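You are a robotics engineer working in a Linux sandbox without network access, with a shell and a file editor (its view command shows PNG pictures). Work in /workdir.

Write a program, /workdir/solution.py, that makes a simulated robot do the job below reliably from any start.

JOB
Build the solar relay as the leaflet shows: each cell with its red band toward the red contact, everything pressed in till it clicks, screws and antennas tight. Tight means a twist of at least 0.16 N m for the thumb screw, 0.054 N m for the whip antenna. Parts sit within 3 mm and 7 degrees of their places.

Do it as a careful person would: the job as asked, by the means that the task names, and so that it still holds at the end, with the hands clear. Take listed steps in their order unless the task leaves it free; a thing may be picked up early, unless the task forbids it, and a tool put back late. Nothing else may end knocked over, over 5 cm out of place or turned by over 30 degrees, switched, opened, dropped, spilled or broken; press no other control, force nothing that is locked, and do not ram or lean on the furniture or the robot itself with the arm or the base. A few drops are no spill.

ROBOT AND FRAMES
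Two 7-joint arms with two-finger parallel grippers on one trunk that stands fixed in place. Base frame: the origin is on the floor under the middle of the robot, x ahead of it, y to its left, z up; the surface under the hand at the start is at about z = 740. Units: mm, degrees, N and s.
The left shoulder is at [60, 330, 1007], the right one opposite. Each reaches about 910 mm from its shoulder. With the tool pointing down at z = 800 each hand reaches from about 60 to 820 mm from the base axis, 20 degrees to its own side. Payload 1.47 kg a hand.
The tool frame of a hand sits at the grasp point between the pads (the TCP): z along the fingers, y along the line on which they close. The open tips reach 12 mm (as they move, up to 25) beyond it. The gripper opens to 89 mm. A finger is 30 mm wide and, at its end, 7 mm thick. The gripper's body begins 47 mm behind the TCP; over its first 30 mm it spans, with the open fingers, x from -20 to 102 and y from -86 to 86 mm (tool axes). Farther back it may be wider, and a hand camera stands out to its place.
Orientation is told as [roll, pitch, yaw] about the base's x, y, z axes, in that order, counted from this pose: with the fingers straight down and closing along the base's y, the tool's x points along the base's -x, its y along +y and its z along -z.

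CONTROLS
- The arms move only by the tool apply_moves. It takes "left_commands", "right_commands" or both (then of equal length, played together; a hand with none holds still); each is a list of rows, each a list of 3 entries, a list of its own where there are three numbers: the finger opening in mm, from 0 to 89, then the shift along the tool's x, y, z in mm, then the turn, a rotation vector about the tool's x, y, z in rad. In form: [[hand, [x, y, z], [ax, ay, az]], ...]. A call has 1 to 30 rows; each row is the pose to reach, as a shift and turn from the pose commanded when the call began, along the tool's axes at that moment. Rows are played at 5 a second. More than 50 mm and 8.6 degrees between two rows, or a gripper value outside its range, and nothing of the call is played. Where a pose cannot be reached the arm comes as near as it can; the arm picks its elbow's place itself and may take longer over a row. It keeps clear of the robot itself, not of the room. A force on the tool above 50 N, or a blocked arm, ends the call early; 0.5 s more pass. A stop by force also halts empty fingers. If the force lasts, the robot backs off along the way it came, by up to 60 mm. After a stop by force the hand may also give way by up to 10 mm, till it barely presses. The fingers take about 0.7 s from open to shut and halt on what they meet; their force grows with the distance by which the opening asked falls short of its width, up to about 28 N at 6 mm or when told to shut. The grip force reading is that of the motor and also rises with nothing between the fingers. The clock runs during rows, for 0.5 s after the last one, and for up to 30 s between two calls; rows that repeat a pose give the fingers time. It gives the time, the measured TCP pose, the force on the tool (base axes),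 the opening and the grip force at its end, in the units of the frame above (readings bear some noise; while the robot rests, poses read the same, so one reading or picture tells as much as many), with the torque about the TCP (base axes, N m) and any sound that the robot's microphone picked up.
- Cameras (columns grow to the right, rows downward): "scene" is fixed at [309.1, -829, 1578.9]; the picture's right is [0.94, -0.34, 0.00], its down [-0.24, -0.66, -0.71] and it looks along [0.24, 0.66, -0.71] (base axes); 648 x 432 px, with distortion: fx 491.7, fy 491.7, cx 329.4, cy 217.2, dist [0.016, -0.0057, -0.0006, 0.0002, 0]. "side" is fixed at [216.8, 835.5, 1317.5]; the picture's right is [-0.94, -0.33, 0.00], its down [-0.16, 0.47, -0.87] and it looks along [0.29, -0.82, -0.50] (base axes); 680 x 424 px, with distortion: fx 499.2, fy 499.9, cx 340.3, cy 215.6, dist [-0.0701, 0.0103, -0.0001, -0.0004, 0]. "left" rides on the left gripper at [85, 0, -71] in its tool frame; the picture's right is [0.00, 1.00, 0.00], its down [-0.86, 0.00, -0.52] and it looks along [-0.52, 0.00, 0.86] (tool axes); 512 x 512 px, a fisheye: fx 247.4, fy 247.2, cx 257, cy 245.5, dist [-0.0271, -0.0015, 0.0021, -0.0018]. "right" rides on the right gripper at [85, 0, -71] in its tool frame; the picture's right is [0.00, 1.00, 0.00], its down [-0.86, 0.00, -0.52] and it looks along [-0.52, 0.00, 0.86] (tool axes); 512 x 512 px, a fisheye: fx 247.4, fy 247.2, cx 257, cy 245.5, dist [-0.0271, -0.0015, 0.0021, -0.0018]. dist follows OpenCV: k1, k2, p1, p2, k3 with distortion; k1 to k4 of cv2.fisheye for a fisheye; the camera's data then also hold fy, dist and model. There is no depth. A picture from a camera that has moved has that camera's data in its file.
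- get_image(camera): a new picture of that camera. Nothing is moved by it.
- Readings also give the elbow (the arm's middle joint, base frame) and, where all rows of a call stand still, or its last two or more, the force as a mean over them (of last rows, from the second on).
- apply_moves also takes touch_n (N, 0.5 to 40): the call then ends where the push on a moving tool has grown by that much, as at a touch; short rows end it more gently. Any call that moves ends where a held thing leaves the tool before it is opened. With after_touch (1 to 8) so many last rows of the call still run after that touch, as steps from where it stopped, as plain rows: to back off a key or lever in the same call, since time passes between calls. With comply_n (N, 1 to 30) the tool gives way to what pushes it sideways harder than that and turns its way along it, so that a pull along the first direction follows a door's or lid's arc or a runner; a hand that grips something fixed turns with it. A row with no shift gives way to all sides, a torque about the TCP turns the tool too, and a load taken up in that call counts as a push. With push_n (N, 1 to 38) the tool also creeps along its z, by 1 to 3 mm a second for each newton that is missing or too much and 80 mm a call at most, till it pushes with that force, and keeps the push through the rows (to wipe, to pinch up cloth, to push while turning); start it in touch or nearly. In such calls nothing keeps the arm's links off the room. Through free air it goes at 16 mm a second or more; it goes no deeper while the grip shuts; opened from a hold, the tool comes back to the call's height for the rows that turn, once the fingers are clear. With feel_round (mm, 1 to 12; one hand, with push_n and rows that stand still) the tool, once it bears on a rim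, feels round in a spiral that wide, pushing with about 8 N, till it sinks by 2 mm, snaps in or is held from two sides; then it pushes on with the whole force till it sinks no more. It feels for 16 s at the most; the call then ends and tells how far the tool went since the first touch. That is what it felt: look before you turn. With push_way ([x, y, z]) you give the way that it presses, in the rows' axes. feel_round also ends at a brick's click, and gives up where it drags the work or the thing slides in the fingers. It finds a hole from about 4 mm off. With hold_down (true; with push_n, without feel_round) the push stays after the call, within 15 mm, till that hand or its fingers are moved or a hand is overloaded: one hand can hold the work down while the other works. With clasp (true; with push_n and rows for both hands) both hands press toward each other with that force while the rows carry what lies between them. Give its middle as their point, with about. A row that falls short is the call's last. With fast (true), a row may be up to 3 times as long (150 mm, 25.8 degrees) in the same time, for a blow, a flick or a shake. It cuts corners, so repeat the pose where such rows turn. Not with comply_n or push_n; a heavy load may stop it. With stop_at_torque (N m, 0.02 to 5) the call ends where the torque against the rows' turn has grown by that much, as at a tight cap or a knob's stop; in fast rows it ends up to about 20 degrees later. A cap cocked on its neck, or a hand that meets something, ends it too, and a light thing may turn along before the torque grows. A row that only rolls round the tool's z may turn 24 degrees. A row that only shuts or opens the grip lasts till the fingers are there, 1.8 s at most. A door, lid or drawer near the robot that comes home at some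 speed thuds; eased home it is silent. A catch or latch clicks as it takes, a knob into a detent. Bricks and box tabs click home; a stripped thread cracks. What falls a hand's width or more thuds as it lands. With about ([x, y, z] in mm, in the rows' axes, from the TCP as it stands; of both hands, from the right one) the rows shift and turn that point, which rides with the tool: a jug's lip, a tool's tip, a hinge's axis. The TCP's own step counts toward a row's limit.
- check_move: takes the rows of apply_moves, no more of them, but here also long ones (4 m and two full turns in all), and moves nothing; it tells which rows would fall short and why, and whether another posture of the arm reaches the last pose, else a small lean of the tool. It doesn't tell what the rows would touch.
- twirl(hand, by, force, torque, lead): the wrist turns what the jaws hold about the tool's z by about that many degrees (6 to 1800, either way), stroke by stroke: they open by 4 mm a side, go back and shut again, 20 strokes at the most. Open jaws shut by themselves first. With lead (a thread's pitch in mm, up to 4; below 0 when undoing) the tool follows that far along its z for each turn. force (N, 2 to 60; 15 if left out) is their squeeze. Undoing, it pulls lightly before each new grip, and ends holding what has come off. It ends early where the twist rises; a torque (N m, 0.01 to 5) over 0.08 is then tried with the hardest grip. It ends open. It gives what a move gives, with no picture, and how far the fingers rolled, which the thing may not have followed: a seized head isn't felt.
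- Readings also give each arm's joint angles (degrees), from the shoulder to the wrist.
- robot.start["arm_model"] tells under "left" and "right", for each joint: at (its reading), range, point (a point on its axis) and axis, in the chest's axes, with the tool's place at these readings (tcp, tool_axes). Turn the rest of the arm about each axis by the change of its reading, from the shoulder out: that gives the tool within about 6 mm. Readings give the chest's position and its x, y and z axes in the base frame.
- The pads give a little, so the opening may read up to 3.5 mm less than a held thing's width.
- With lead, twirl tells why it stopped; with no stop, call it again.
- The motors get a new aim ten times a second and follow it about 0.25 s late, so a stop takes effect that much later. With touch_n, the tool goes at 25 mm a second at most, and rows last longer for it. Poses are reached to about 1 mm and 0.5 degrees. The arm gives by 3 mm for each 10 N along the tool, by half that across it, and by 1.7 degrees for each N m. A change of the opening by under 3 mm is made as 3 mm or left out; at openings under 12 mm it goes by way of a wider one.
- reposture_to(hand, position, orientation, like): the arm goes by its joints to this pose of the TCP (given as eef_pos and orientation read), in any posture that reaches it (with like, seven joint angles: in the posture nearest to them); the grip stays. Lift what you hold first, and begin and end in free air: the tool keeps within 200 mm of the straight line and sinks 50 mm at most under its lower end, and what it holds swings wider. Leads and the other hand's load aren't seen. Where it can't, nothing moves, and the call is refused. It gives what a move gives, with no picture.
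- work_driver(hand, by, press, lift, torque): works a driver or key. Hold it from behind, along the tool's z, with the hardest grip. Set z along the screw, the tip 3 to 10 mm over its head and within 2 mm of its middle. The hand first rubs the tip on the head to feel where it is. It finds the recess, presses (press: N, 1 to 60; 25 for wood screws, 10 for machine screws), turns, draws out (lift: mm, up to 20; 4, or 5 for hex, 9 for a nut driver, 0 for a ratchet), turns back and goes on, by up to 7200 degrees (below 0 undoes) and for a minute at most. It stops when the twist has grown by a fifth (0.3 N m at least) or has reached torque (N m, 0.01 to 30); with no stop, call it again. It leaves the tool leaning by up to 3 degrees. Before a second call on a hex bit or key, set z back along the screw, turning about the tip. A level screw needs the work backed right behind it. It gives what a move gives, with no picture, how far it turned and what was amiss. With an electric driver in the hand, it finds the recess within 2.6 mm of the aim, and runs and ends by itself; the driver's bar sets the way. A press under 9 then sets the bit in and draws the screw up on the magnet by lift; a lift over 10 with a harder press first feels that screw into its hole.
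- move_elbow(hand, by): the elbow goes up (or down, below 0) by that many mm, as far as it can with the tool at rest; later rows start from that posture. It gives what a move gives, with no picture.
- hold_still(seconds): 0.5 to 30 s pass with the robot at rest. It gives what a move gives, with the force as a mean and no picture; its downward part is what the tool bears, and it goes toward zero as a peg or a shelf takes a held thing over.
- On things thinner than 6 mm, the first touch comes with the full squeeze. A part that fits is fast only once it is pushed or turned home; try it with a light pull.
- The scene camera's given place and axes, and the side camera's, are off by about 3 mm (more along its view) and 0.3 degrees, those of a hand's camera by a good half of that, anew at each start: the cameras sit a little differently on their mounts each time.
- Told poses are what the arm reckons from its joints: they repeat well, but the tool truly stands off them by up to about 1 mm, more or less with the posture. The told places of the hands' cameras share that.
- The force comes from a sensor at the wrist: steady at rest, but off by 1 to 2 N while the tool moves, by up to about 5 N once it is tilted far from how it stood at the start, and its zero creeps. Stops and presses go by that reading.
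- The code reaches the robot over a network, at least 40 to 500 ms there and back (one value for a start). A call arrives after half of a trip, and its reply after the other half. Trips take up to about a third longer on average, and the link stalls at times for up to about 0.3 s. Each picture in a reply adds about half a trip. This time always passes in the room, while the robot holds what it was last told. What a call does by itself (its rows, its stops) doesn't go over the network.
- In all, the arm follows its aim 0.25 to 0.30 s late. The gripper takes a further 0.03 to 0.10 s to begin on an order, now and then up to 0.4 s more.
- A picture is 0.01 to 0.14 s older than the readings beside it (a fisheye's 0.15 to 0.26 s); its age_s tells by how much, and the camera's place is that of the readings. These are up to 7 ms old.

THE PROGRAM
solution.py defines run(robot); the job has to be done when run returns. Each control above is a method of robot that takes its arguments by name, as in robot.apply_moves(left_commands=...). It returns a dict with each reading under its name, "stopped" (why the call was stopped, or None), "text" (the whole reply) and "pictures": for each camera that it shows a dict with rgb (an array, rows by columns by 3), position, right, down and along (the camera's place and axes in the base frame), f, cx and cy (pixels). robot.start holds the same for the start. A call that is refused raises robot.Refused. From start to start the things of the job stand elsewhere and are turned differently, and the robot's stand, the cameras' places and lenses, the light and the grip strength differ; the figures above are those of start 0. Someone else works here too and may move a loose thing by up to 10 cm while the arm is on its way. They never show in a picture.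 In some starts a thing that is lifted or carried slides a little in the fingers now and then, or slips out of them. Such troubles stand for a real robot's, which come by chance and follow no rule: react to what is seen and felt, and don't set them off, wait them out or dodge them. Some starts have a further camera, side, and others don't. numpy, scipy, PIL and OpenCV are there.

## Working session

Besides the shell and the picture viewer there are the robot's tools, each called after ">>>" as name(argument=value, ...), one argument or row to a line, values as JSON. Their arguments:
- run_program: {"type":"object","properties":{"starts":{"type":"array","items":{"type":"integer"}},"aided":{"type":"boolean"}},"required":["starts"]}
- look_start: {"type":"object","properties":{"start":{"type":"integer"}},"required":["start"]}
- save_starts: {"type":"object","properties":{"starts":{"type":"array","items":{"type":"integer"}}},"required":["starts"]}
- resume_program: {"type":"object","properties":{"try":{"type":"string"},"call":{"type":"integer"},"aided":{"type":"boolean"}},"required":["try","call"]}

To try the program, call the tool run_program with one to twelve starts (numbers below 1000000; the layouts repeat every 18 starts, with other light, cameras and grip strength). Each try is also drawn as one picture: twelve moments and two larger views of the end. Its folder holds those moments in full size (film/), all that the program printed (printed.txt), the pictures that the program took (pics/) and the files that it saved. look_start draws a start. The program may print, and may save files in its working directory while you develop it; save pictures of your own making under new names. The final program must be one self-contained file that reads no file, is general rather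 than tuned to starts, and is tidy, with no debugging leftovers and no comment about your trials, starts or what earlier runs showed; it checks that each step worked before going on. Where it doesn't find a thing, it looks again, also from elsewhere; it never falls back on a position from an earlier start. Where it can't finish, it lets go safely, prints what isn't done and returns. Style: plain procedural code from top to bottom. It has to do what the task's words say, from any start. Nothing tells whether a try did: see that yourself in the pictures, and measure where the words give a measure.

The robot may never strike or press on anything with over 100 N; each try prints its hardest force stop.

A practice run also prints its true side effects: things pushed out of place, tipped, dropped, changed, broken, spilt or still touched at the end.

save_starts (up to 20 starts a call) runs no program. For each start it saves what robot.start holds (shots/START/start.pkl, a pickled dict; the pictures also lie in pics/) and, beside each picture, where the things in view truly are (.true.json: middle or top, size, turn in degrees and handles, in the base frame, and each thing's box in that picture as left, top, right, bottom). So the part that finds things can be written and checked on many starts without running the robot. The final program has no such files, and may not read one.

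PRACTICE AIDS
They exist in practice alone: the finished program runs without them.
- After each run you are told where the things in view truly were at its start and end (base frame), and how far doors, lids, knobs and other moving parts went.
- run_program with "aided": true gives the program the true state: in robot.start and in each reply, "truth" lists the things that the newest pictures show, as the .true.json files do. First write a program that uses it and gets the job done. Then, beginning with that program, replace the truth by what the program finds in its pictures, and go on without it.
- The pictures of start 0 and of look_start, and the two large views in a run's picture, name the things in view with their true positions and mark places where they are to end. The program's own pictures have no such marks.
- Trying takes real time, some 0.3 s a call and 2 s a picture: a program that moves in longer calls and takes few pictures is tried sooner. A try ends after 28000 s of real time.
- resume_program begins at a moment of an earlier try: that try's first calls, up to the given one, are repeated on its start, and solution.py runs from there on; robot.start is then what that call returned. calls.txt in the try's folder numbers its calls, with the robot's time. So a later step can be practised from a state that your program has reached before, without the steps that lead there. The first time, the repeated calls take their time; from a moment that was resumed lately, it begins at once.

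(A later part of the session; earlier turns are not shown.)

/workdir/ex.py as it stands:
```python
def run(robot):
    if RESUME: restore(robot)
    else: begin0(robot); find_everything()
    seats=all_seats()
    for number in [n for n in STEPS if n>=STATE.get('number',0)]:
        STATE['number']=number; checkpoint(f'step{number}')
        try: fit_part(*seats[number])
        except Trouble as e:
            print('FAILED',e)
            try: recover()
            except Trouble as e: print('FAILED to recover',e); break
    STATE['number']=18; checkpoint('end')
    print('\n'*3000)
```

```bash
cd /workdir; grep -v "^$\|^   down\|^   over\|^   case\|^   shut" runs/018_start5/printed.txt | sed "s/\['stopped.*//" | cut -c1-170 | sed -n '/^screw1/,$p' | sed -n 6,62p; echo ======; grep -v "^$\|^   down\|^   over\|^   shut" runs/018_start1/printed.txt | sed "s/\['stopped.*//" | cut -c1-170 | grep -v "^   hold .* \[0 0 -\?0[. ]\|^   case .* [12]\.[0-9][0-9] 0\.[0-9]*$" | head -130
```

```text
   hold 54 [0 0 0.1 0 0 0] 1.03 1.08 0.39 ERR [-0.8  1.3  0.3] 1 tilt 3
   touch [-0.6 0.7 4.2] F [0 0.9 -2.7] open 22.4 t 643.6
   enter [-0.1 0.4 4.2] F [-0.6 1.4 3.5] open 22.4 t 645.4
   thread [-0.5 0.6 4.3] F [0.6 0.2 -0.6] open 22.4 t 646.5
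   hold [ 0.4  0.  67.8 -0.  -0.2 -0. ]
   regrip [0.2 -1.4 -0.2] F [0.4 -2.6 0] open 22.0 t 659.0
     >> twirl fingers rolled: 1090.0 strokes: 7
   twirled [-3.5 0.3 -1.7] F [0.5 0.2 -0.1] open 34.0 t 719.5
      ERR [ 3.3 -0.3 -1.2] 5 tilt 0 [-0.04, 0.07, 0.0] None 
     >> twirl fingers rolled: 1080.0 strokes: 7
   twirled [-5.3 0.9 -3.3] F [0.6 0.1 -0.3] open 34.0 t 788.8
      ERR [5.3 0.7 0.8] 3 tilt 0 [-0.01, 0.07, 0.0] None 
     >> twirl fingers rolled: 20.0 strokes: 2 stopped: the twist at the wrist rose to the torque asked for
   twirled [-5.4 1.0 -2.9] F [0.4 0.2 -0.3] open 34.0 t 808.8
      ERR [5.3 0.7 0.8] 5 tilt 0 [-0.03, 0.05, 0.0] the twist at the wrist rose to the torque asked for 
   seen 55 0.76 ERR [5.3 0.7 0.8] 5 tilt 0
panel0 left cost 11.1 lean 40 w 56 STOP t 810.6 call 298
   found 56 [0 0.8 0 -0.1 -0.6 0] 
   hold 58 [-0.1 0 0.1 0 0 0] 2.06 2.09 0.44 
   put [0.3 -0.4 0.3] F [0 -0.3 0.7] open 56.0 t 846.5
panel0 right cost 0.4 lean 0 w 56  t 849.1 call 319
   found 59 [0.9 0.4 0.2 -0.5 0.1 -0.4] 
   hold 61 [0 0 3.2 0 0 0] 1.81 1.81 0.55 
   hold 62 [0 0 -0.2 0 0 0] 1.54 1.55 0.54 
   touch [0 -0.4 8.6] F [0.4 -0.4 -0.9] open 56.0 t 885.6
   enter [0.5 -0.7 3.2] F [-1.6 -1.0 9.7] open 56.0 t 887.4
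     >> apply_moves heard: snap
   25 N [0.2 -1.0 1.8] F [-0.8 -0.6 21.5] open 56.0 t 889.2
   eased [5.6 1.7 8.1] [0.8 0 0.6] F [-10 -3.4 10.4] open 56.0 t 891.0
   eased [5.6 1.7 8.1] [0.8 0.1 -0.1] F [-9.1 -3.0 8.6] open 56.0 t 892.8
   seen 63 1.66 
vent0 right cost 1.2 lean 0 w 18  t 896.1 call 345
   found 64 [-0.8 0.2 0 0 0 -3.5] ERR [-0.4 -0.7  0. ] 5 tilt 0
   hold 66 [0 0 -0.4 0 0 0] 1.12 1.13 0.49 ERR [-0.3  0.1  0.4] 6 tilt 2
   hold 67 [0 0 -0.6 0 0 0] 0.85 0.86 0.42 ERR [-0.2 -0.9  0.1] 5 tilt 1
   touch [0.3 0 2.2] F [0.1 0.4 0.4] open 18.8 t 927.6
   enter [0.4 0.2 1.9] F [-0.8 0.3 10.8] open 18.8 t 929.5
     >> apply_moves heard: snap
   25 N [0.3 0 0.4] F [-2.0 -0.4 23.5] open 18.8 t 931.3
   eased [5.3 1.5 8.4] [1.0 0.2 -0.1] F [-7.7 -2.0 8.2] open 18.8 t 933.1
   eased [5.3 1.5 8.4] [0.5 0.1 0] F [-7.8 -2.7 7.3] open 18.8 t 934.9
   seen 68 1.32 ERR [ 1.3 -0.7 -0.2] 7 tilt 0
antenna0 right cost 0.3 lean 0 w 9.5  t 938.5 call 370
   found 69 [-1.2 -0.3 0.1 -0.4 -0.7 3.5] 
   hold 71 [-0.2 0.1 0.5 0 -4.5 0] 0.89 1.11 0.48 
   hold 72 [0 0.1 -0.3 0 0 0] 1.02 1.04 0.51 
   touch [0.3 -0.1 2.4] F [0.1 0.7 0.4] open 9.6 t 975.7
   enter [1.0 -0.1 2.4] F [0.2 0.1 4.0] open 9.6 t 977.7
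   thread [1.1 0 2.4] F [0 0.6 0.5] open 9.6 t 979.1
   hold [-4.   0.1 92.3 -0.  -4.6 -0. ]
     >> twirl fingers rolled: 250.0 strokes: 2 stopped: the grip shut on nothing
   twirled [0 0.2 -3.3] F [0 0.7 0.2] open 0.0 t 999.8
       [-0.1, -0.01, 0.01] the grip shut on nothing 
   seen 73 -0.24 
TROUBLE the antenna has not stayed at its seat
antenna0 right cost 7.6 lean 9 w 13.0 PASS t 1009.3 call 400
   found 76 [1.2 -0.2 0 0 0.1 0.5] 
======
fuse0 right cost 8.8 lean 0 w 19 PASS t 50.3 call 26
   found 13 [0.3 -0.7 0 0 0.1 0.1] ERR [-88.    5.4   0. ] 7 tilt 90
TROUBLE the fingers missed the fuse
fuse0 right cost 8.5 lean 0 w 19 PASS t 106.4 call 40
TROUBLE the fuse is not where it was
fuse0 right cost 8.2 lean 0 w 19 PASS t 122.8 call 50
   found 19 [-0.7 -0.4 0 -0.1 0 -0.6] ERR [-0.5 -1.   0. ] 0 tilt 90
   hold 21 [0.1 0 -0.1 0 0 0] 1.18 1.28 0.34 ERR [-0.2 -0.5 -0.3] 46 tilt 45
   pass 22 [-0.7 -0.7 1.1 -0.4 -0.1 0] 0.73 0.43
   touch [-0.2 0.6 7.6] F [0.5 -0.1 -0.5] open 18.9 t 185.5
   enter [-0.1 -0.4 4.9] F [-0.5 1.6 10.2] open 18.9 t 187.5
   25 N [1.2 -2.9 1.5] F [-1.3 2.2 22.5] open 18.9 t 189.5
   38 N [1.5 -3.1 -6.1] F [-3.5 5.7 37.6] open 18.9 t 191.4
   eased [2.7 -4.4 8.6] [1.7 -3.8 -0.2] F [-4.7 7.1 12.1] open 18.9 t 193.4
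   eased [2.6 -4.3 8.6] [1.2 -1.8 0.2] F [-2.9 4.3 4.8] open 18.9 t 195.4
   top touch [0 -0.5 4.9] F [0.9 -0.7 -0.1] open 0.0 t 206.1
     >> apply_moves stopped in row 5 (left hand): the force on the tool passed its limit at 50 N 
   top 20 [-0.6 0.7 -11.9] F [1.2 -0.8 0.6] open 0.0 t 208.1
   top 38 [-0.6 -0.2 -12.3] F [-5.2 8.5 33.3] open 0.0 t 210.2
   top more [-0.6 -0.2 -12.4] F [-6.1 10.3 36.5] open 0.0 t 212.2
   eased [2.7 -4.4 8.6] [3.5 -5.5 0.6] F [-2.9 5.0 10.5] open 0.0 t 214.2
   seen 26 -0.12 ERR [-20.   26.8  19.7] 91 tilt 90
TROUBLE the fuse has not stayed at its seat
FAILED the fuse could not be fitted
lid0 right cost 0.6 lean 0 w 26  t 219.3 call 103
   found 27 [0.9 -0.3 -0.3 0.2 0.1 0] ERR [0.6 0.5 0.5] 0 tilt 0
   touch [0.5 0.5 5.9] F [-0.3 0.3 -1.3] open 25.9 t 256.4
   enter [0.6 -0.3 0.9] F [-2.6 -1.5 9.2] open 25.9 t 258.5
   eased [6.5 2.9 7.0] [0.1 0.1 -0.1] F [-3.9 -0.7 2.2] open 25.9 t 260.6
   eased [6.6 2.9 7.0] [0.5 0.2 -0.1] F [-6.2 -1.8 9.3] open 25.9 t 262.5
   seen 31 1.39 ERR [-0.4 -1.4 -0.4] 0 tilt 0
screw0 right cost 4.1 lean 0 w 5 PASS t 265.7 call 129
   found 32 [0.3 0 -0.6 -3.0 -0.7 -1.2] ERR [ 0.2 -0.6 -0.2] 3 tilt 90
     REFUSED reposture_to {'hand': 'right', 'position': '[400 -21.0 841.1]', 'orientation': '[0 44.9 -90]', 'like': '[31.1 4.7 0 142.1 82.1 37.6 -129.8]'} from [700.1 -11
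     REFUSED reposture_to {'hand': 'right', 'position': '[370.4 -47.9 866.1]', 'orientation': '[0 44.9 -90]', 'like': '[29.3 -6.1 0 150.1 77.4 39.1 -125.6]'} from [700.1 
   hold 34 [-3.2 0 3.2 0 0 0] 1.02 1.04 0.40 ERR [ 0.6  1.3 -5.2] 45 tilt 47
   pass 35 [-1.4 -1.4 4.7 -0.2 0.1 -0.2] 0.20 0.35
   case 37 [-1.7 -0.5 0.8 0 0.2 0] 0.80 0.51
   case 38 [-0.1 0.1 0.2 0.1 0.1 -0.1] 0.86 0.51
   touch [-0.3 0 4.0] F [-1.0 0.8 -0.9] open 22.8 t 337.1
   enter [0 -0.3 2.5] F [-0.5 0.8 4.6] open 22.8 t 339.0
   thread [0.1 -0.2 2.5] F [0.3 0 -0.6] open 22.8 t 340.4
   hold [-0.7 -0.  66.  -0.  -0.2 -0. ]
   regrip [-0.1 0.9 0.1] F [0.3 -0.1 -0.9] open 22.8 t 352.2
     >> twirl fingers rolled: 1070.0 strokes: 7
   twirled [-1.0 -0.3 -1.9] F [0.5 0.2 -0.8] open 34.3 t 413.5
      ERR [-0.2 -1.2  0.2] 1 tilt 0 [-0.06, 0.08, -0.01] None 
     >> twirl fingers rolled: 1090.0 strokes: 7
   twirled [-1.1 0.9 -4.8] F [0.8 0.4 -1.2] open 34.3 t 483.3
      ERR [-0.2 -2.2  2.2] 5 tilt 0 [-0.09, 0.11, -0.01] None 
     >> twirl fingers rolled: 30.0 strokes: 2 stopped: the twist at the wrist rose to the torque asked for
   twirled [-0.9 0.8 -4.6] F [0.8 0.4 -1.2] open 33.9 t 505.3
      ERR [-0.2 -3.2  2.2] 2 tilt 0 [-0.08, 0.12, 0.0] the twist at the wrist rose to the torque asked for 
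   seen 39 1.26 ERR [-0.2 -3.2  2.2] 2 tilt 0
screw1 right cost 4.4 lean 0 w 5 PASS t 507.5 call 180
   found 40 [0.1 0.2 -1.0 4.4 4.1 -0.5] ERR [ 0.3  0.5 -0.6] 6 tilt 90
   hold 42 [-4.1 0 4.1 0 0 0] 1.04 1.04 0.40 ERR [-0.6  1.8 -6.1] 45 tilt 49
   pass 43 [-0.8 -3.9 4.7 0.5 0.5 -0.6] 0.23 0.38
   case 45 [-0.2 1.0 -0.1 -0.1 0 -0.6] 0.88 0.67
   case 46 [0.1 0.1 0.1 0 -0.1 -0.1] 0.92 0.61
   touch [0.6 0.2 34.3] F [0.6 0.6 -1.0] open 22.8 t 576.8
   enter [0.9 -0.6 34.1] F [-0.2 0.2 4.6] open 22.8 t 578.7
     >> apply_moves the left tool went since the first touch: [-1.1, -0.6, -25.9] stopped in row 5 (left hand): it sank and bears again, or is held from two sides
   enter [0.1 -1.4 8.3] F [1.5 0.8 -1.5] open 22.4 t 586.3
   thread [0.1 -1.4 8.2] F [1.0 1.0 -1.0] open 22.4 t 587.7
   hold [-0.4  0.  64.7 -0.  -0.1 -0. ]
   regrip [0.3 1.0 0.4] F [1.7 2.2 -0.9] open 22.8 t 599.9
     >> twirl fingers rolled: 1080.0 strokes: 7
   twirled [0.5 -0.1 -2.0] F [0.9 0.4 -1.3] open 34.3 t 661.5
      ERR [-1.1 -0.9 -0.7] 1 tilt 0 [-0.09, 0.14, 0.0] None 
     >> twirl fingers rolled: 1080.0 strokes: 7
   twirled [0.5 2.2 -3.5] F [0.6 0.1 -1.2] open 34.3 t 731.0
      ERR [-1.1 -2.9  1.3] 0 tilt 0 [-0.05, 0.11, -0.01] None 
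     >> twirl fingers rolled: 21.0 strokes: 2 stopped: the twist at the wrist rose to the torque asked for
   twirled [0.5 2.4 -3.4] F [0.6 0.5 -1.0] open 33.9 t 752.9
      ERR [-1.1 -2.9  1.3] 7 tilt 0 [-0.11, 0.1, 0.0] the twist at the wrist rose to the torque asked for 
   seen 47 1.15 ERR [-1.1 -2.9  1.3] 7 tilt 0
panel0 left cost 0.1 lean 1 w 56  t 754.9 call 230
   found 48 [-1.1 0.7 0 -0.9 0.6 -0.6] 
   hold 50 [0 0 -1.3 0 0 0] 1.77 1.78 0.60 
   case 50 [0.7 0.4 -0.7 0 -0.1 0.5] 0.85 0.58
   case 51 [0.1 0 0.1 0.1 0.1 0.2] 0.75 0.54
   touch [0.5 0 3.8] F [1.0 0.2 -0.6] open 56.0 t 787.2
   enter [0.8 -0.4 3.4] F [0.9 0.3 9.0] open 56.0 t 789.4
     >> apply_moves the left tool went since the first touch: [3.1, 6.0, 0.1] stopped in row 5 (left hand): it sank and bears again, or is held from two sides
   enter [3.7 5.7 3.6] F [0.8 0.6 -0.7] open 56.0 t 796.3
TROUBLE the panel does not find its seat
panel0 left cost 0.1 lean 0 w 56  t 813.3 call 258
   found 54 [0.2 0.8 0.2 -0.7 0.6 0] 
   hold 56 [0 0 -1.1 0 0 0] 1.80 1.80 0.58 
   case 56 [-19.8 4.9 -0.2 0 -0.1 -1.4] 0.81 0.53
   case 57 [-11.7 -0.4 0.3 -0.1 0 0.3] 0.37 0.25
TROUBLE the case with screw1 is not where it was
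panel0 left cost 0.1 lean 1 w 56  t 877.9 call 289
   found 62 [-0.9 -0.6 -0.1 -0.1 0.1 -0.3] 
   hold 64 [0 0 -1.1 0 0 0] 1.77 1.80 0.61 
   case 64 [-1.1 -1.3 1.1 0 0 -0.1] 0.87 0.58
   case 65 [0.5 0 0.5 0.1 0.1 0.1] 0.79 0.53
   touch [0.3 -0.1 3.7] F [0.5 0.2 -1.3] open 56.0 t 912.5
   enter [0.7 -0.1 3.0] F [0.9 0.7 9.8] open 56.0 t 914.4
   25 N [0.6 0 2.7] F [1.2 0.1 21.5] open 56.0 t 916.4
     >> apply_moves heard: snap
   38 N [0.3 0 -6.0] F [0.3 1.4 29.5] open 56.0 t 918.4
   eased [3.2 -4.2 8.5] [0.3 -0.9 -0.5] F [-7.0 9.3 10.5] open 55.6 t 920.4
   eased [3.1 -4.1 8.5] [1.9 -2.1 -0.3] F [-3.0 5.6 5.5] open 55.6 t 922.3
   seen 66 1.63 
vent0 right cost 1.5 lean 0 w 18  t 926.2 call 315
   found 67 [0 0.2 0 0 0 6.4] ERR [ 0.4 -0.2  0. ] 3 tilt 0
   touch [0.2 -0.2 1.6] F [0 0.9 0.6] open 18.5 t 966.5
   enter [0.2 -0.1 1.3] F [-1.0 1.1 9.9] open 18.5 t 968.5
     >> apply_moves heard: snap
   25 N [-0.3 0 0.2] F [-0.6 1.1 21.3] open 18.5 t 970.4
   eased [6.0 3.7 7.1] [0.5 0.2 -0.1] F [-8.0 -4.1 11.8] open 18.5 t 972.4
   eased [6.0 3.7 7.1] [0 0.1 0] F [-9.1 -3.1 10] open 18.5 t 974.4
   seen 71 1.32 ERR [0.2 0.6 0.1] 3 tilt 0
antenna0 right cost 0.3 lean 0 w 9.5  t 978.0 call 342
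   found 72 [0.3 -0.3 0.1 0.2 -0.9 -2.0] 
   touch [-0.4 0.1 2.8] F [-1.0 0.6 0] open 9.4 t 1014.7
   enter [0.7 0.4 1.3] F [-1.1 0.5 6.3] open 9.4 t 1016.6
   thread [-0.3 0.7 1.4] F [0.2 0.9 0.3] open 9.4 t 1018.2
   hold [ 0.7  0.1 91.5 -0.   0.3 -0. ]
     >> twirl fingers rolled: 1038.0 strokes: 8 stopped: the twist at the wrist rose to the torque asked for
   twirled [-0.2 -0.5 -2.3] F [-0.3 1.1 -0.2] open 15.0 t 1093.1
       [-0.15, -0.05, -0.02] the twist at the wrist rose to the torque asked for 
   seen 76 1.26 
antenna1 right cost 0.3 lean 0 w 9.5  t 1096.0 call 364
   found 77 [1.3 -1.4 0.1 -0.3 -0.5 -2.2] 
   hold 79 [0 -0.1 1.4 0 0 0] 0.80 0.82 0.41 
   hold 80 [0 -0.1 -0.3 0 0 0] 1.09 1.09 0.44 
   touch [0 -0.3 6.0] F [-0.1 1.0 0.2] open 9.4 t 1142.2
```

```bash
cd /workdir && wc -l src/*.py dev.py ex.py off.py && cat rb.sh build.sh && cat src/10_core.py src/20_arm.py
```

```text
    84 src/10_core.py
    82 src/20_arm.py
   166 src/30_shapes.py
   192 src/35_things.py
   161 src/40_vision.py
    84 src/50_room.py
   157 src/55_motion.py
    70 src/57_look.py
   224 src/58_search.py
   119 src/59_find.py
   299 src/60_plan.py
   185 src/70_steps.py
   146 src/80_job.py
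    61 dev.py
    13 ex.py
    90 off.py
  2133 total
#!/bin/bash
# rb.sh "runs/X/check.pkl or empty" STEPS [ex file]
cd /workdir; R=$1 ./build.sh ${3:-ex.py}; echo "STEPS=$2" >> solution.py
#!/bin/bash
# ./build.sh            final program;   [R=runs/X/check_N.pkl] ./build.sh ex.py   with dev helpers and an experiment
cd /workdir
if [ -z "$1" ]; then cat src/*.py > solution.py; else cat src/*.py dev.py "$@" > solution.py; fi
if [ -n "$R" ]; then python -c "import base64,zlib;print('RESUME='+repr(base64.b64encode(zlib.compress(open('$R','rb').read()))))" >> solution.py; fi
python -m py_compile solution.py && wc -l solution.py
"""Builds the solar relay of the leaflet. Lengths are in mm, angles in degrees, poses are 4x4 matrices."""
import functools
import itertools
import math
import time

import cv2
import numpy as np
from scipy import ndimage
from scipy.spatial.transform import Rotation

HANDS = ("right", "left")
TABLE = 740.0
UP = np.array([0.0, 0.0, 1.0])
STATE = {}


# ---------------------------------------------------------------- poses

def shift(x=0.0, y=0.0, z=0.0):
    pose = np.eye(4)
    pose[:3, 3] = x, y, z
    return pose


def turn(axis, degrees):
    """A turn about "x", "y", "z" or a unit vector."""
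    vector = np.eye(3)["xyz".index(axis)] if isinstance(axis, str) else np.asarray(axis)
    return twist(np.r_[0, 0, 0, vector * math.radians(degrees)])


def twist(six):
    """The pose given by a shift and a rotation vector (rad)."""
    pose = shift(*six[:3])
    pose[:3, :3] = cv2.Rodrigues(np.array(six[3:], float))[0]
    return pose


def untwist(pose):
    return np.r_[pose[:3, 3], Rotation.from_matrix(pose[:3, :3]).as_rotvec()]


def inverse(pose):
    back = np.eye(4)
    back[:3, :3] = pose[:3, :3].T
    back[:3, 3] = -pose[:3, :3].T @ pose[:3, 3]
    return back


def carry(pose, points):
    """Points carried by one pose, or one point by each of many poses."""
    return np.asarray(points, float) @ np.swapaxes(pose[..., :3, :3], -1, -2) + pose[..., :3, 3]


def unit(vectors):
    return vectors / (np.linalg.norm(vectors, axis=-1, keepdims=True) + 1e-12)


def apart(one, other):
    """Distance and angle between two poses."""
    six = untwist(inverse(one) @ other)
    return np.linalg.norm(six[:3]), math.degrees(np.linalg.norm(six[3:]))


def heading(pose):
    return math.degrees(math.atan2(pose[1, 0], pose[0, 0]))


def lifted(pose, height):
    return shift(z=height) @ pose


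def between(start, end, count):
    """Evenly spaced poses along the straight way, the end included."""
    six = untwist(inverse(start) @ end)
    return np.array([start @ twist(six * (k + 1) / count) for k in range(count)])


def lean(poses):
    """How far tool poses lean from straight down."""
    return np.degrees(np.arccos(np.clip(-poses[..., 2, 2], -1, 1)))


DOWN = np.diag([-1.0, 1.0, -1.0, 1.0])


# ---------------------------------------------------------------- arm model

def chain(hand, joints):
    """Tool poses, joint places and joint axes for rows of joint angles."""
    arm = STATE["arms"][hand]
    angles = np.radians(joints - arm["at"])
    frames = np.broadcast_to(np.eye(3), (len(joints), 3, 3))
    origins = np.zeros((len(joints), 3))
    places, axes = [], []
    for axis, point, angle in zip(arm["axis"], arm["point"], angles.T):
        places.append(frames @ point + origins)
        axes.append(frames @ axis)
        cross = np.cross(np.eye(3), axis)
        frames = frames @ (np.eye(3) + np.sin(angle)[:, None, None] * cross
                           + (1 - np.cos(angle))[:, None, None] * (cross @ cross))
        origins = places[-1] - frames @ point
    poses = np.tile(np.eye(4), (len(joints), 1, 1))
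    poses[:, :3, :3] = frames @ arm["tool_axes"].T
    poses[:, :3, 3] = frames @ arm["tcp"] + origins
    return poses, np.stack(places, 1), np.stack(axes, 1)


def solve(hand, poses, swivel=0.0, seeds=None):
    """Elbow-up joint angles for tool poses, with the third joint at swivel; and whether each pose is met."""
    arm = STATE["arms"][hand]
    poses = np.asarray(poses)
    if seeds is None:
        wrists = poses[:, :3, 3] - 240 * poses[:, :3, 2] - arm["point"][0]
        joints = np.tile([0.0, 30, swivel, 100, 0, 70, 0], (len(poses), 1))
        joints[:, 0] = np.degrees(np.arctan2(wrists[:, 1], wrists[:, 0])) * arm["axis"][0, 2]
        between = np.swapaxes(chain(hand, joints)[0][:, :3, :3], 1, 2) @ poses[:, :3, :3]
        joints[:, 6] = arm["roll"] * np.degrees(np.arctan2(between[:, 1, 0] - between[:, 0, 1],
                                                           between[:, 0, 0] + between[:, 1, 1]))
    else:
        joints = np.array(seeds, float)
    free = [0, 1, 3, 4, 5, 6]
    for _ in range(22):
        now, places, axes = chain(hand, joints)
        off = poses[:, :3, 3] - now[:, :3, 3]
        spin = Rotation.from_matrix(poses[:, :3, :3] @ np.swapaxes(now[:, :3, :3], 1, 2)).as_rotvec()
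        miss = np.concatenate([off, 250 * spin], 1)
        if np.abs(miss).max() < 0.2:
            break
        slope = np.concatenate([np.cross(axes, now[:, None, :3, 3] - places), 250 * axes], 2)[:, free]
        step = np.linalg.solve(slope @ np.swapaxes(slope, 1, 2) + 100 * np.eye(6), slope @ miss[..., None])[..., 0]
        joints[:, free] += np.degrees(step) / np.maximum(1, np.abs(step).max(1, keepdims=True) / 0.5)
        joints[:, 3] = np.maximum(joints[:, 3], 22)
    if seeds is None:
        joints[:, 6] = (joints[:, 6] + 180) % 360 - 180
    inside = ((joints > arm["range"][:, 0] + 7) & (joints < arm["range"][:, 1] - 7)).all(1)
    return joints, inside & (np.linalg.norm(miss, axis=1) < 1.5) & (joints[:, 3] > 28) & (joints[:, 5] > -5)


def postures(hand, poses):
    """For each tool pose the joint angles, and how awkward they are; infinite where it is out of reach."""
    poses = np.asarray(poses)
    joints, costs = np.zeros((len(poses), 7)), np.full(len(poses), np.inf)
    wrists = poses[:, :3, 3] - 260 * poses[:, :3, 2] - STATE["arms"][hand]["point"][0]
    left = (np.linalg.norm(wrists, axis=1) < 745) & (np.linalg.norm(wrists[:, :2], axis=1) > 170)
    for swivel in (0, 35, -35):
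        if left.any():
            joints[left], met = solve(hand, poses[left], swivel)
            costs[left] = np.where(met, abs(swivel) / 35, np.inf)
            left &= np.isinf(costs) & (np.abs(joints[:, 6]) > 150)
    for spare in (joints[:, 3] - 28, joints[:, 5] + 5, 168 - np.abs(joints[:, 6]), 168 - np.abs(joints[:, 4])):
        costs += 2 * np.maximum(1 - spare / 22, 0) ** 2
    return joints, costs


def read_arms(start):
    chest = np.array(start["chest position"], float)
    axes = np.array(start["chest axes"], float)
    STATE["arms"] = {}
    for hand in HANDS:
        told = {key: np.array(value, float) for key, value in start["arm_model"][hand].items()}
        arm = dict(at=told["at"], range=told["range"], axis=unit(told["axis"] @ axes),
                   point=told["point"] @ axes + chest, tcp=told["tcp"] @ axes + chest,
                   tool_axes=told["tool_axes"] @ axes)
        arm["roll"] = np.sign(arm["axis"][6] @ arm["tool_axes"][2])
        STATE["arms"][hand] = arm
```

```bash
cd /workdir && cat src/30_shapes.py src/35_things.py
```

```text
# ---------------------------------------------------------------- shapes

# Each colour with the least and most light on it, and the most white sheen.
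COLOURS = dict(
    mat=((168, 156, 127), 0.5, 1.2, 0), paper=((208, 204, 194), 0.7, 1.15, 0), black=((48, 47, 45), 0.3, 1.5, 0),
    slate=((80, 80, 83), 0.4, 1.4, 0), grey=((138, 141, 138), 0.72, 1.25, 0), steel=((172, 166, 155), 0.35, 1.45, 0),
    white=((218, 214, 202), 0.4, 1.1, 0), cream=((222, 214, 188), 0.3, 1.1, 0), brass=((190, 140, 55), 0.25, 1.3, 60),
    yellow=((160, 138, 42), 0.5, 1.15, 75), orange=((212, 120, 55), 0.28, 1.1, 45), red=((150, 40, 36), 0.35, 1.25, 75),
    purple=((66, 38, 84), 0.55, 1.25, 80), blue=((38, 58, 100), 0.55, 1.2, 80), navy=((45, 54, 100), 0.6, 1.2, 70),
    teal=((58, 142, 138), 0.35, 1.1, 35), green=((52, 104, 48), 0.35, 1.2, 35), board=((35, 92, 58), 0.5, 1.15, 75),
    pink=((140, 112, 105), 0.6, 1.4, 0))
NAMES = list(COLOURS)
SIGHTS = unit(np.array([(math.cos(2.39996 * k) * math.sqrt(1 - z * z), math.sin(2.39996 * k) * math.sqrt(1 - z * z), z)
                        for k, z in enumerate(np.linspace(-0.99, 0.99, 120))]))


def prism(outline, low, high, colour, taper=1.0, flat=False, place=np.eye(4)):
    """A convex solid between two heights. A flat one is only print on a face."""
    outline = np.array(outline, float)
    middle = outline.mean(0)
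    count = len(outline)
    foot = carry(place, np.c_[outline, np.full(count, low)])
    top = carry(place, np.c_[middle + (outline - middle) * taper, np.full(count, high)])
    sides = unit(np.cross(np.roll(foot, -1, 0) - foot, top - foot))
    normals = np.r_[sides, [-place[:3, 2], place[:3, 2]]]
    offsets = (normals * np.r_[foot, foot[:1], top[:1]]).sum(1)
    return dict(foot=foot, top=top, normals=normals, offsets=offsets, colour=NAMES.index(colour), flat=flat)


def box(xs, ys, zs, colour, **more):
    return prism([(xs[0], ys[0]), (xs[1], ys[0]), (xs[1], ys[1]), (xs[0], ys[1])], *zs, colour, **more)


def block(x, y, length, width, zs, colour, **more):
    return box((x - length / 2, x + length / 2), (y - width / 2, y + width / 2), zs, colour, **more)


def rod(x, y, diameter, zs, colour, **more):
    angles = np.arange(20) * math.pi / 10
    return prism(np.c_[x + diameter * 0.504 * np.cos(angles), y + diameter * 0.504 * np.sin(angles)], *zs, colour, **more)


def label(x, y, length, width, z, colour):
    return block(x, y, length, width, (z - 0.1, z + 0.1), colour, flat=True)


def hole(x, y, diameter, z, colour="black"):
    return rod(x, y, diameter, (z - 0.1, z + 0.1), colour, flat=True)


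def moved(solid, pose):
    normals = solid["normals"] @ pose[:3, :3].T
    return dict(solid, foot=carry(pose, solid["foot"]), top=carry(pose, solid["top"]), normals=normals,
                offsets=solid["offsets"] + normals @ pose[:3, 3])


def shape(solids):
    """Solids stacked for casting rays and measuring distances."""
    corners = np.concatenate([np.r_[solid["foot"], solid["top"]] for solid in solids])
    middle = (corners.min(0) + corners.max(0)) / 2
    return dict(solids=solids, corners=corners, middle=middle, radius=np.linalg.norm(corners - middle, axis=1).max(),
                normals=np.concatenate([solid["normals"] for solid in solids]),
                offsets=np.concatenate([solid["offsets"] for solid in solids]),
                starts=np.cumsum([0] + [len(solid["offsets"]) for solid in solids[:-1]]),
                colours=np.array([solid["colour"] for solid in solids]))


def cast(model, origins, ways):
    """For rays in the model's frame: the distance to the first solid and that solid's index."""
    along = (ways @ model["normals"].T).astype(np.float32)
    along[along == 0] = 1e-9
    steps = (model["offsets"] - origins @ model["normals"].T).astype(np.float32) / along
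    enter = np.maximum.reduceat(np.where(along < 0, steps, -np.inf), model["starts"], axis=1)
    leave = np.minimum.reduceat(np.where(along > 0, steps, np.inf), model["starts"], axis=1)
    enter[(enter > leave) | (leave < 0)] = np.inf
    return enter.min(1), enter.argmin(1)


def distance(model, points):
    """About how far points in the model's frame lie outside it; below 0 inside."""
    heights = points @ model["normals"].T - model["offsets"]
    return np.maximum.reduceat(heights, model["starts"], axis=1).min(1)


def spread(start, end, pitch):
    count = max(1, round(np.linalg.norm(end - start) / pitch))
    return start + (end - start) * ((np.arange(count) + 0.5) / count)[:, None]


def edges_of(solids, pitch):
    """Points on the solids' edges: place, direction, the normals of both faces, the solid's index, a length."""
    rows = []
    for index, solid in enumerate(solids):
        foot, top, normals = solid["foot"], solid["top"], solid["normals"]
        for k in range(len(foot)):
            lines = [(top[k - 1], top[k], k - 1, -1)]
            if not solid["flat"]:
                lines += [(foot[k - 1], foot[k], k - 1, -2), (foot[k], top[k], k - 1, k)]
            for start, end, one, other in lines:
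                points = spread(start, end, pitch)
                rest = np.r_[unit(end - start), normals[one % len(foot)], normals[other], index,
                             np.linalg.norm(end - start) / len(points)]
                rows.append(np.c_[points, np.tile(rest, (len(points), 1))])
    return np.concatenate(rows)


def skin_of(model, count):
    """Evenly strewn points on the outer surface: place, colour, and the area that each shows along every sight."""
    faces = []
    for solid in model["solids"]:
        foot, top = solid["foot"], solid["top"]
        for k in range(len(foot)):
            faces += [(foot[k - 1], foot[k], top[k]), (foot[k - 1], top[k], top[k - 1]),
                      (top.mean(0), top[k - 1], top[k]), (foot.mean(0), foot[k], foot[k - 1])]
    faces = np.array(faces)
    normals = np.cross(faces[:, 1] - faces[:, 0], faces[:, 2] - faces[:, 0]) / 2
    areas = np.cumsum(np.linalg.norm(normals, axis=1))
    picks = np.searchsorted(areas, (np.arange(count) + 0.5) / count * areas[-1])
    root, share = np.sqrt(np.arange(count) * 0.7548777 % 1), np.arange(count) * 0.5698403 % 1
    points = (np.c_[1 - root, root * (1 - share), root * share][:, :, None] * faces[picks]).sum(1)
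    normals = unit(normals[picks])
    depth, first = cast(model, points + 0.5 * normals, -normals)
    outer = depth > 0.45
    points, normals, first = points[outer], normals[outer], first[outer]
    shown = [np.maximum(normals @ sight, 0) * np.isinf(cast(model, points + 0.3 * normals, np.tile(sight, (len(points), 1)))[0])
             for sight in SIGHTS]
    return dict(points=points, colours=model["colours"][first], shown=np.array(shown) * areas[-1] / count)


def strew(weights, count):
    """Indices that follow the weights evenly."""
    return np.searchsorted(np.cumsum(weights), (np.arange(count) + 0.5) / count * weights.sum())


def facing(edges, sights):
    """Which edge points lie on an outline or a crease, seen from these directions."""
    one, other = (edges[:, 6:9] * sights).sum(1), (edges[:, 9:12] * sights).sum(1)
    sharp = (edges[:, 6:9] * edges[:, 9:12]).sum(1) < 0.7
    return (((one * other < 0) | (sharp & (np.minimum(one, other) > 0)))
            & (np.abs((edges[:, 3:6] * sights).sum(1)) < 0.93))


def looks_of(model):
    """For every sight a few points of the skin, of the edges and just along them; and the area and length they stand for."""
    count, skin = int(np.clip(2.5 * model["radius"], 56, 220)), model["skin"]
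    looks = dict(points=[], colours=[], area=skin["shown"].sum(1), length=[])
    for sight, shown in zip(SIGHTS, skin["shown"]):
        edges = model["edges"][facing(model["edges"], sight)]
        edges = edges[np.isinf(cast(model, edges[:, :3] + 0.7 * sight, sight[None])[0])]
        lengths = edges[:, 13] * np.linalg.norm(np.cross(edges[:, 3:6], sight), axis=1)
        on_skin, edges = strew(shown, count), edges[strew(lengths, count)]
        looks["points"].append(np.r_[skin["points"][on_skin], edges[:, :3], edges[:, :3] + edges[:, 3:6]])
        looks["colours"].append(skin["colours"][on_skin])
        looks["length"].append(lengths.sum())
    return {key: np.array(values, int if key == "colours" else np.float32) for key, values in looks.items()}


def model_of(solids, pitch=2.5):
    model = shape(solids)
    model["pieces"] = [shape([solid]) for solid in solids if not solid["flat"]]
    model["edges"] = edges_of(solids, pitch)
    model["skin"] = skin_of(model, 900)
    model["looks"] = looks_of(model)
    return model


# ---------------------------------------------------------------- the things' measures

SOCKETS = dict(radio=(22, 26), position=(66, 26), charger=(22, -26), sensor=(66, -26))
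PLUGS = dict(radio=(21, 15, 9), position=(17, 11, 11), charger=(23, 16, 6), sensor=(15, 8, 8))
CANS = dict(radio=(16, 17, 18.6), position=(17, 17, 18.6), charger=(16, 16, 19.6), sensor=(14, 18, 19.6))
CELL_BAYS = (-68, -30)
KEEPER_POSTS = ((-49, 22), (-49, -22))
RINGS = ((-11, 44), (-11, -44))
FUSE_SLOT = (-49, -48)
EARS = ((-103, -20), (103, -20))
JACKS = ((-74, 40), (74, 40))
VENT = (0, 45)
RACK_PEGS = (-46, -88)
FIXED = ("case0", "tray0", "rack0")


def wedge(x, y, measures, margin, zs, colour, **more):
    """A module's keyed plug, or with a margin its socket."""
    wide, narrow, deep = (measure / 2 + margin for measure in measures)
    return prism([(x - narrow, y - deep), (x + narrow, y - deep), (x + wide, y + deep), (x - wide, y + deep)],
                 *zs, colour, **more)


def module(kind, colour, can_colour):
    length, width, top = CANS[kind]
    return [wedge(0, 0, PLUGS[kind], 0, (0, 8), "black"), block(0, 0, 28, 32, (8, 9.6), colour),
            block(0, 1.5, length, width, (9.6, top), can_colour)]


def case_solids():
    solids = [block(0, 0, 184, 114, (0, 4), "slate"), box((2, 86), (-48, 48), (6.5, 8.5), "board")]
    for side in (-1, 1):
        solids += [block(0, side * 58.5, 190, 3, (0, 19.5), "slate"), block(side * 93.5, 0, 3, 114, (0, 19.5), "slate"),
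                   label(0, side * 58.5, 190, 3, 19.5, "pink"), label(side * 93.5, 0, 3, 114, 19.5, "pink")]
        solids += [rod(end * 88.5, side * 53.5, 5.6, (4, 25), "slate") for end in (-1, 1)]
    for x, y in EARS:
        solids += [rod(x, y, 18, (0, 20), "grey"), hole(x, y, 5.3, 20)]
    for x, y in RINGS:
        solids += [rod(x, y, 22.3, (4, 15.6), "white"), hole(x, y, 16.7, 15.6, "slate")]
    for x in CELL_BAYS:
        solids += [label(x, 11, 14, 14, 4, "red"), label(x, -11, 14, 14, 4, "black"), label(x, -7.5, 10, 5, 4.1, "white"),
                   block(x, 36, 18, 6, (4, 26), "red"), block(x, -36, 18, 6, (4, 26), "black")]
        solids += [block(x, y, 24, 8, (4, 12), "black") for y in (-22, 22)]
    for x, y in KEEPER_POSTS:
        solids += [block(x, y, 10, 10, (4, 27), "black"), block(x, y, 5.2, 5.2, (27, 36), "black")]
    for name, (x, y) in SOCKETS.items():
        solids += [wedge(x, y, PLUGS[name], 2, (8.5, 15.7), "black")]
    return solids + [block(*FUSE_SLOT, 22.4, 9, (4, 18.3), "black")]


def lid_solids():
    solids = [block(0, 0, 188.8, 118.8, (0, 30), "grey"), block(0, 0, 26, 20, (30, 49), "grey"),
              block(0, 0, 26, 20, (49, 50), "grey", taper=0.91),
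              rod(*VENT, 16, (30, 36.5), "grey"), hole(*VENT, 10.5, 36.5, "grey")]
    for x, y in EARS:
        solids += [rod(x, y, 16.7, (0, 30), "grey"), hole(x, y, 6, 30)]
    for x, y in JACKS:
        solids += [rod(x, y, 10, (30, 32), "brass"), rod(x, y, 6, (32, 38), "brass")]
    return solids


def tray_solids():
    nests = [block(-50, y, 14, 22, (6, 13), "slate") for y in (-70, -22, 26, 74)]
    nests += [block(x, y, 14, 22, (6, 20), "slate") for x in (-4, 44) for y in (23, 70)]
    nests += [rod(44, y, 22, (6, 14), "slate") for y in (-26, -73)] + [block(-2, -49, 8, 22, (6, 13), "slate")]
    return [block(0, 0, 136, 184, (0, 5.5), "slate")] + nests


def leaflet_solids():
    return [box((0, 297), (-210, 210), (-3, 0), "paper", place=shift(z=4) @ turn("y", -61)),
            prism([(8, 0), (195, 0), (145, 245)], -207, 207, "grey", place=turn("x", 90))]


def room_solids():
    """The wall behind the bench and the bin on the next bench, from the middle of the bench's top."""
    return [box((400, 440), (-800, 900), (0, 700), "grey"), box((240, 388), (625, 880), (0, 125), "yellow")]


def all_solids():
    return dict(
        case=case_solids(), lid=lid_solids(), tray=tray_solids(),
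        radio=module("radio", "blue", "steel"), position=module("position", "purple", "steel"),
        charger=module("charger", "red", "black"), sensor=module("sensor", "yellow", "steel"),
        cell=[rod(0, 0, 18, (-32.5, -19.5), "teal"), rod(0, 0, 18, (-19.5, -12.5), "black"),
              rod(0, 0, 18, (-12.5, 12.5), "teal"), rod(0, 0, 18, (12.5, 19.5), "red"), rod(0, 0, 18, (19.5, 32.5), "teal"),
              hole(0, 0, 13, 32.5, "steel"), hole(0, 0, 13, -32.5, "steel")],
        fuse=[block(0, 0, 16, 3, (0, 7.5), "steel"), block(0, 0, 19, 6, (7.5, 20), "orange")],
        capsule=[rod(0, 0, 16, (0, 4.3), "cream"), rod(0, 0, 16, (4.3, 6.8), "slate"), rod(0, 0, 16, (6.8, 23.2), "cream"),
                 rod(0, 0, 16, (23.2, 25.7), "slate"), rod(0, 0, 16, (25.7, 30), "cream")],
        keeper=[block(0, 0, 62, 13, (0, 12), "white"), label(0, 0, 5.6, 5.6, 0, "grey")],
        screw=[rod(0, 0, 5, (0, 36.3), "steel"), rod(0, 0, 12, (36.3, 40), "steel"), rod(0, 0, 22.6, (40, 52), "black")],
        vent=[rod(0, 0, 8.5, (0, 6), "green"), rod(0, 0, 18, (6, 16), "green"), rod(0, 0, 18, (16, 18), "green", taper=0.83)],
        panel=[block(0, 0, 30, 24, (0, 11), "black"), block(0, 0, 112, 56, (11, 17), "slate"),
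               label(0, 0, 106, 50, 17, "navy")],
        leaflet=leaflet_solids(), bin=[block(0, 0, 148, 240, (0, 125), "green")], room=room_solids(),
        bench=[block(0, 0, 800, 1200, (-2, 0), "mat")],
        unseen=[box((270, 1100), (-1000, 700), (0, 125), "grey"), box((790, 1100), (-1000, 700), (0, 280), "grey")],
        antenna=[rod(0, 0, 14, (0, 7), "brass"), rod(0, 0, 13, (7, 30), "black"), rod(0, 0, 10.2, (30, 94), "black", taper=0.88)],
        rack=[block(0, 0, 50, 206, (0, 5.5), "slate"), rod(0, 88, 11.5, (5.5, 46), "slate"),
              rod(0, 40, 11.5, (5.5, 46), "slate"), rod(0, -4, 15, (5.5, 13), "slate")],
    )


def all_seats():
    """The leaflet's steps in their order: each part's kind and its pose in the case."""
    seats = [(kind, shift(x, y, 8.5)) for kind, (x, y) in SOCKETS.items()]
    seats += [("fuse", shift(*FUSE_SLOT, 12))] + [("cell", shift(x, 0, 17) @ turn("x", -90)) for x in CELL_BAYS]
    seats += [("capsule", shift(x, y, 4)) for x, y in RINGS] + [("keeper", shift(x, y, 27)) for x, y in KEEPER_POSTS]
    seats += [("lid", shift(z=20))] + [("screw", shift(x, y, 14)) for x, y in EARS]
    seats += [("panel", shift(z=59)), ("vent", shift(*VENT, 50.5))]
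    return seats + [("antenna", shift(x, y, 52)) for x, y in JACKS]


@functools.cache
def rests(kind):
    """The ways in which a thing can lie on a level top, with its middle over the origin."""
    tilts = dict(cell=[("x", 90)], fuse=[("x", 90)], screw=[("x", 90), ("x", 180)], capsule=[("x", 0), ("x", 90)],
                 keeper=[("x", 0), ("x", 90), ("x", 180)], vent=[("x", 0), ("x", 90), ("x", 180)],
                 antenna=[("x", 0), ("x", 91)], panel=[("x", 0), ("x", 180)]).get(kind, [("x", 0)])
    if kind in SOCKETS:
        tilts += [("x", 35), ("x", -35), ("x", 180), ("x", 132), ("x", -124), ("y", 121), ("y", -121)]
    part, poses = STATE["models"][kind], []
    for tilt in tilts:
        pose = turn(*tilt) @ shift(*-part["middle"])
        poses.append(lifted(pose, -carry(pose, part["corners"])[:, 2].min()))
    return poses


def look_alikes(kind):
    """Turns about a thing's middle that change its looks only a little."""
    count = 4 if kind in (*SOCKETS, "keeper") else 2 if kind in ("lid", "tray") else 1
    return [turn("x" if kind == "keeper" else "z", 360 * k / count) for k in range(count)]


def tips(opening):
    """How far the fingertips stand beyond the TCP."""
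    return math.sqrt(55 ** 2 - (opening / 2 - 9) ** 2) - 30.3


def finger_solids(opening):
    """The ends of both fingers in the tool frame: pad, plate and rib."""
    end, inner = tips(opening), opening / 2 + 0.2
    bends = np.radians([0, 30, 60, 90])
    solids = []
    for side in (np.eye(4), turn("z", 180)):
        for radius, ys in ((3.1, (-inner - 1.9, -inner)), (4.5, (-inner - 6.6, -inner - 1.9))):
            corner = np.c_[11.5 + radius * np.cos(bends), end - 4.5 + radius * np.sin(bends)]
            half = np.r_[[(11.5 + radius, end - 34)], corner]
            solids.append(prism(np.r_[half, half[::-1] * [-1, 1]], *ys, "black", place=side @ turn("x", 90)))
        solids.append(box((-8, 8), (inner + 6.6, inner + 13.6), (end - 34, end - 12), "black", place=side))
    return solids


def hand_boxes(opening):
    """The gripper behind its fingers' ends, without the camera."""
    end, inner = tips(opening), opening / 2
    outer = 59 + 0.32 * opening
    boxes = [((-27, 30), (-53, 53), (-80, -44)), ((-38, 38), (-54, 54), (-230, -80)), ((-59, -38), (-22, 22), (-120, -80))]
    for side in (-1, 1):
        boxes += [((-16, 16), sorted((side * inner, side * (inner + 21))), (end - 70, end - 32)),
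                  ((-10, 10), sorted((side * (inner + 20), side * outer)), (end - 95, end - 45))]
    return boxes


def hand_shape(opening, fingers=True):
    return shape([box(*sides, "black") for sides in hand_boxes(opening)] + (finger_solids(opening) if fingers else []))


def box_points(sides, pitch):
    """A grid of points on the faces of a box."""
    lines = [np.linspace(low, high, math.ceil((high - low) / pitch) + 1) for low, high in sides]
    points = np.stack(np.meshgrid(*lines), -1).reshape(-1, 3)
    return points[(points[:, :, None] == np.array(sides)).any((1, 2))]


@functools.cache
def hand_points(opening):
    """Points on the fingers' ends, and on the rest of the hand with its camera."""
    end, inner = tips(opening), opening / 2
    finger = np.r_[box_points(((-15, 15), (inner + 0.5, inner + 7), (end - 7, end)), 3.8),
                   box_points(((-15, 15), (inner + 0.5, inner + 7), (end - 32, end - 12)), 7),
                   box_points(((-8, 8), (inner + 7, inner + 13.5), (end - 32, end - 12)), 7)]
    camera = [((73, 112), (-16, 16), (-100, -62)), ((30, 95), (-12, 12), (-150, -100))]
    body = np.concatenate([box_points(sides, 15) for sides in hand_boxes(opening) + camera])
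    return np.r_[finger, finger * [1, -1, 1]], body


def all_models():
    return {kind: model_of(solids, 10 if kind in ("bench", "room", "unseen", "leaflet") else 2.5)
            for kind, solids in all_solids().items()}
```

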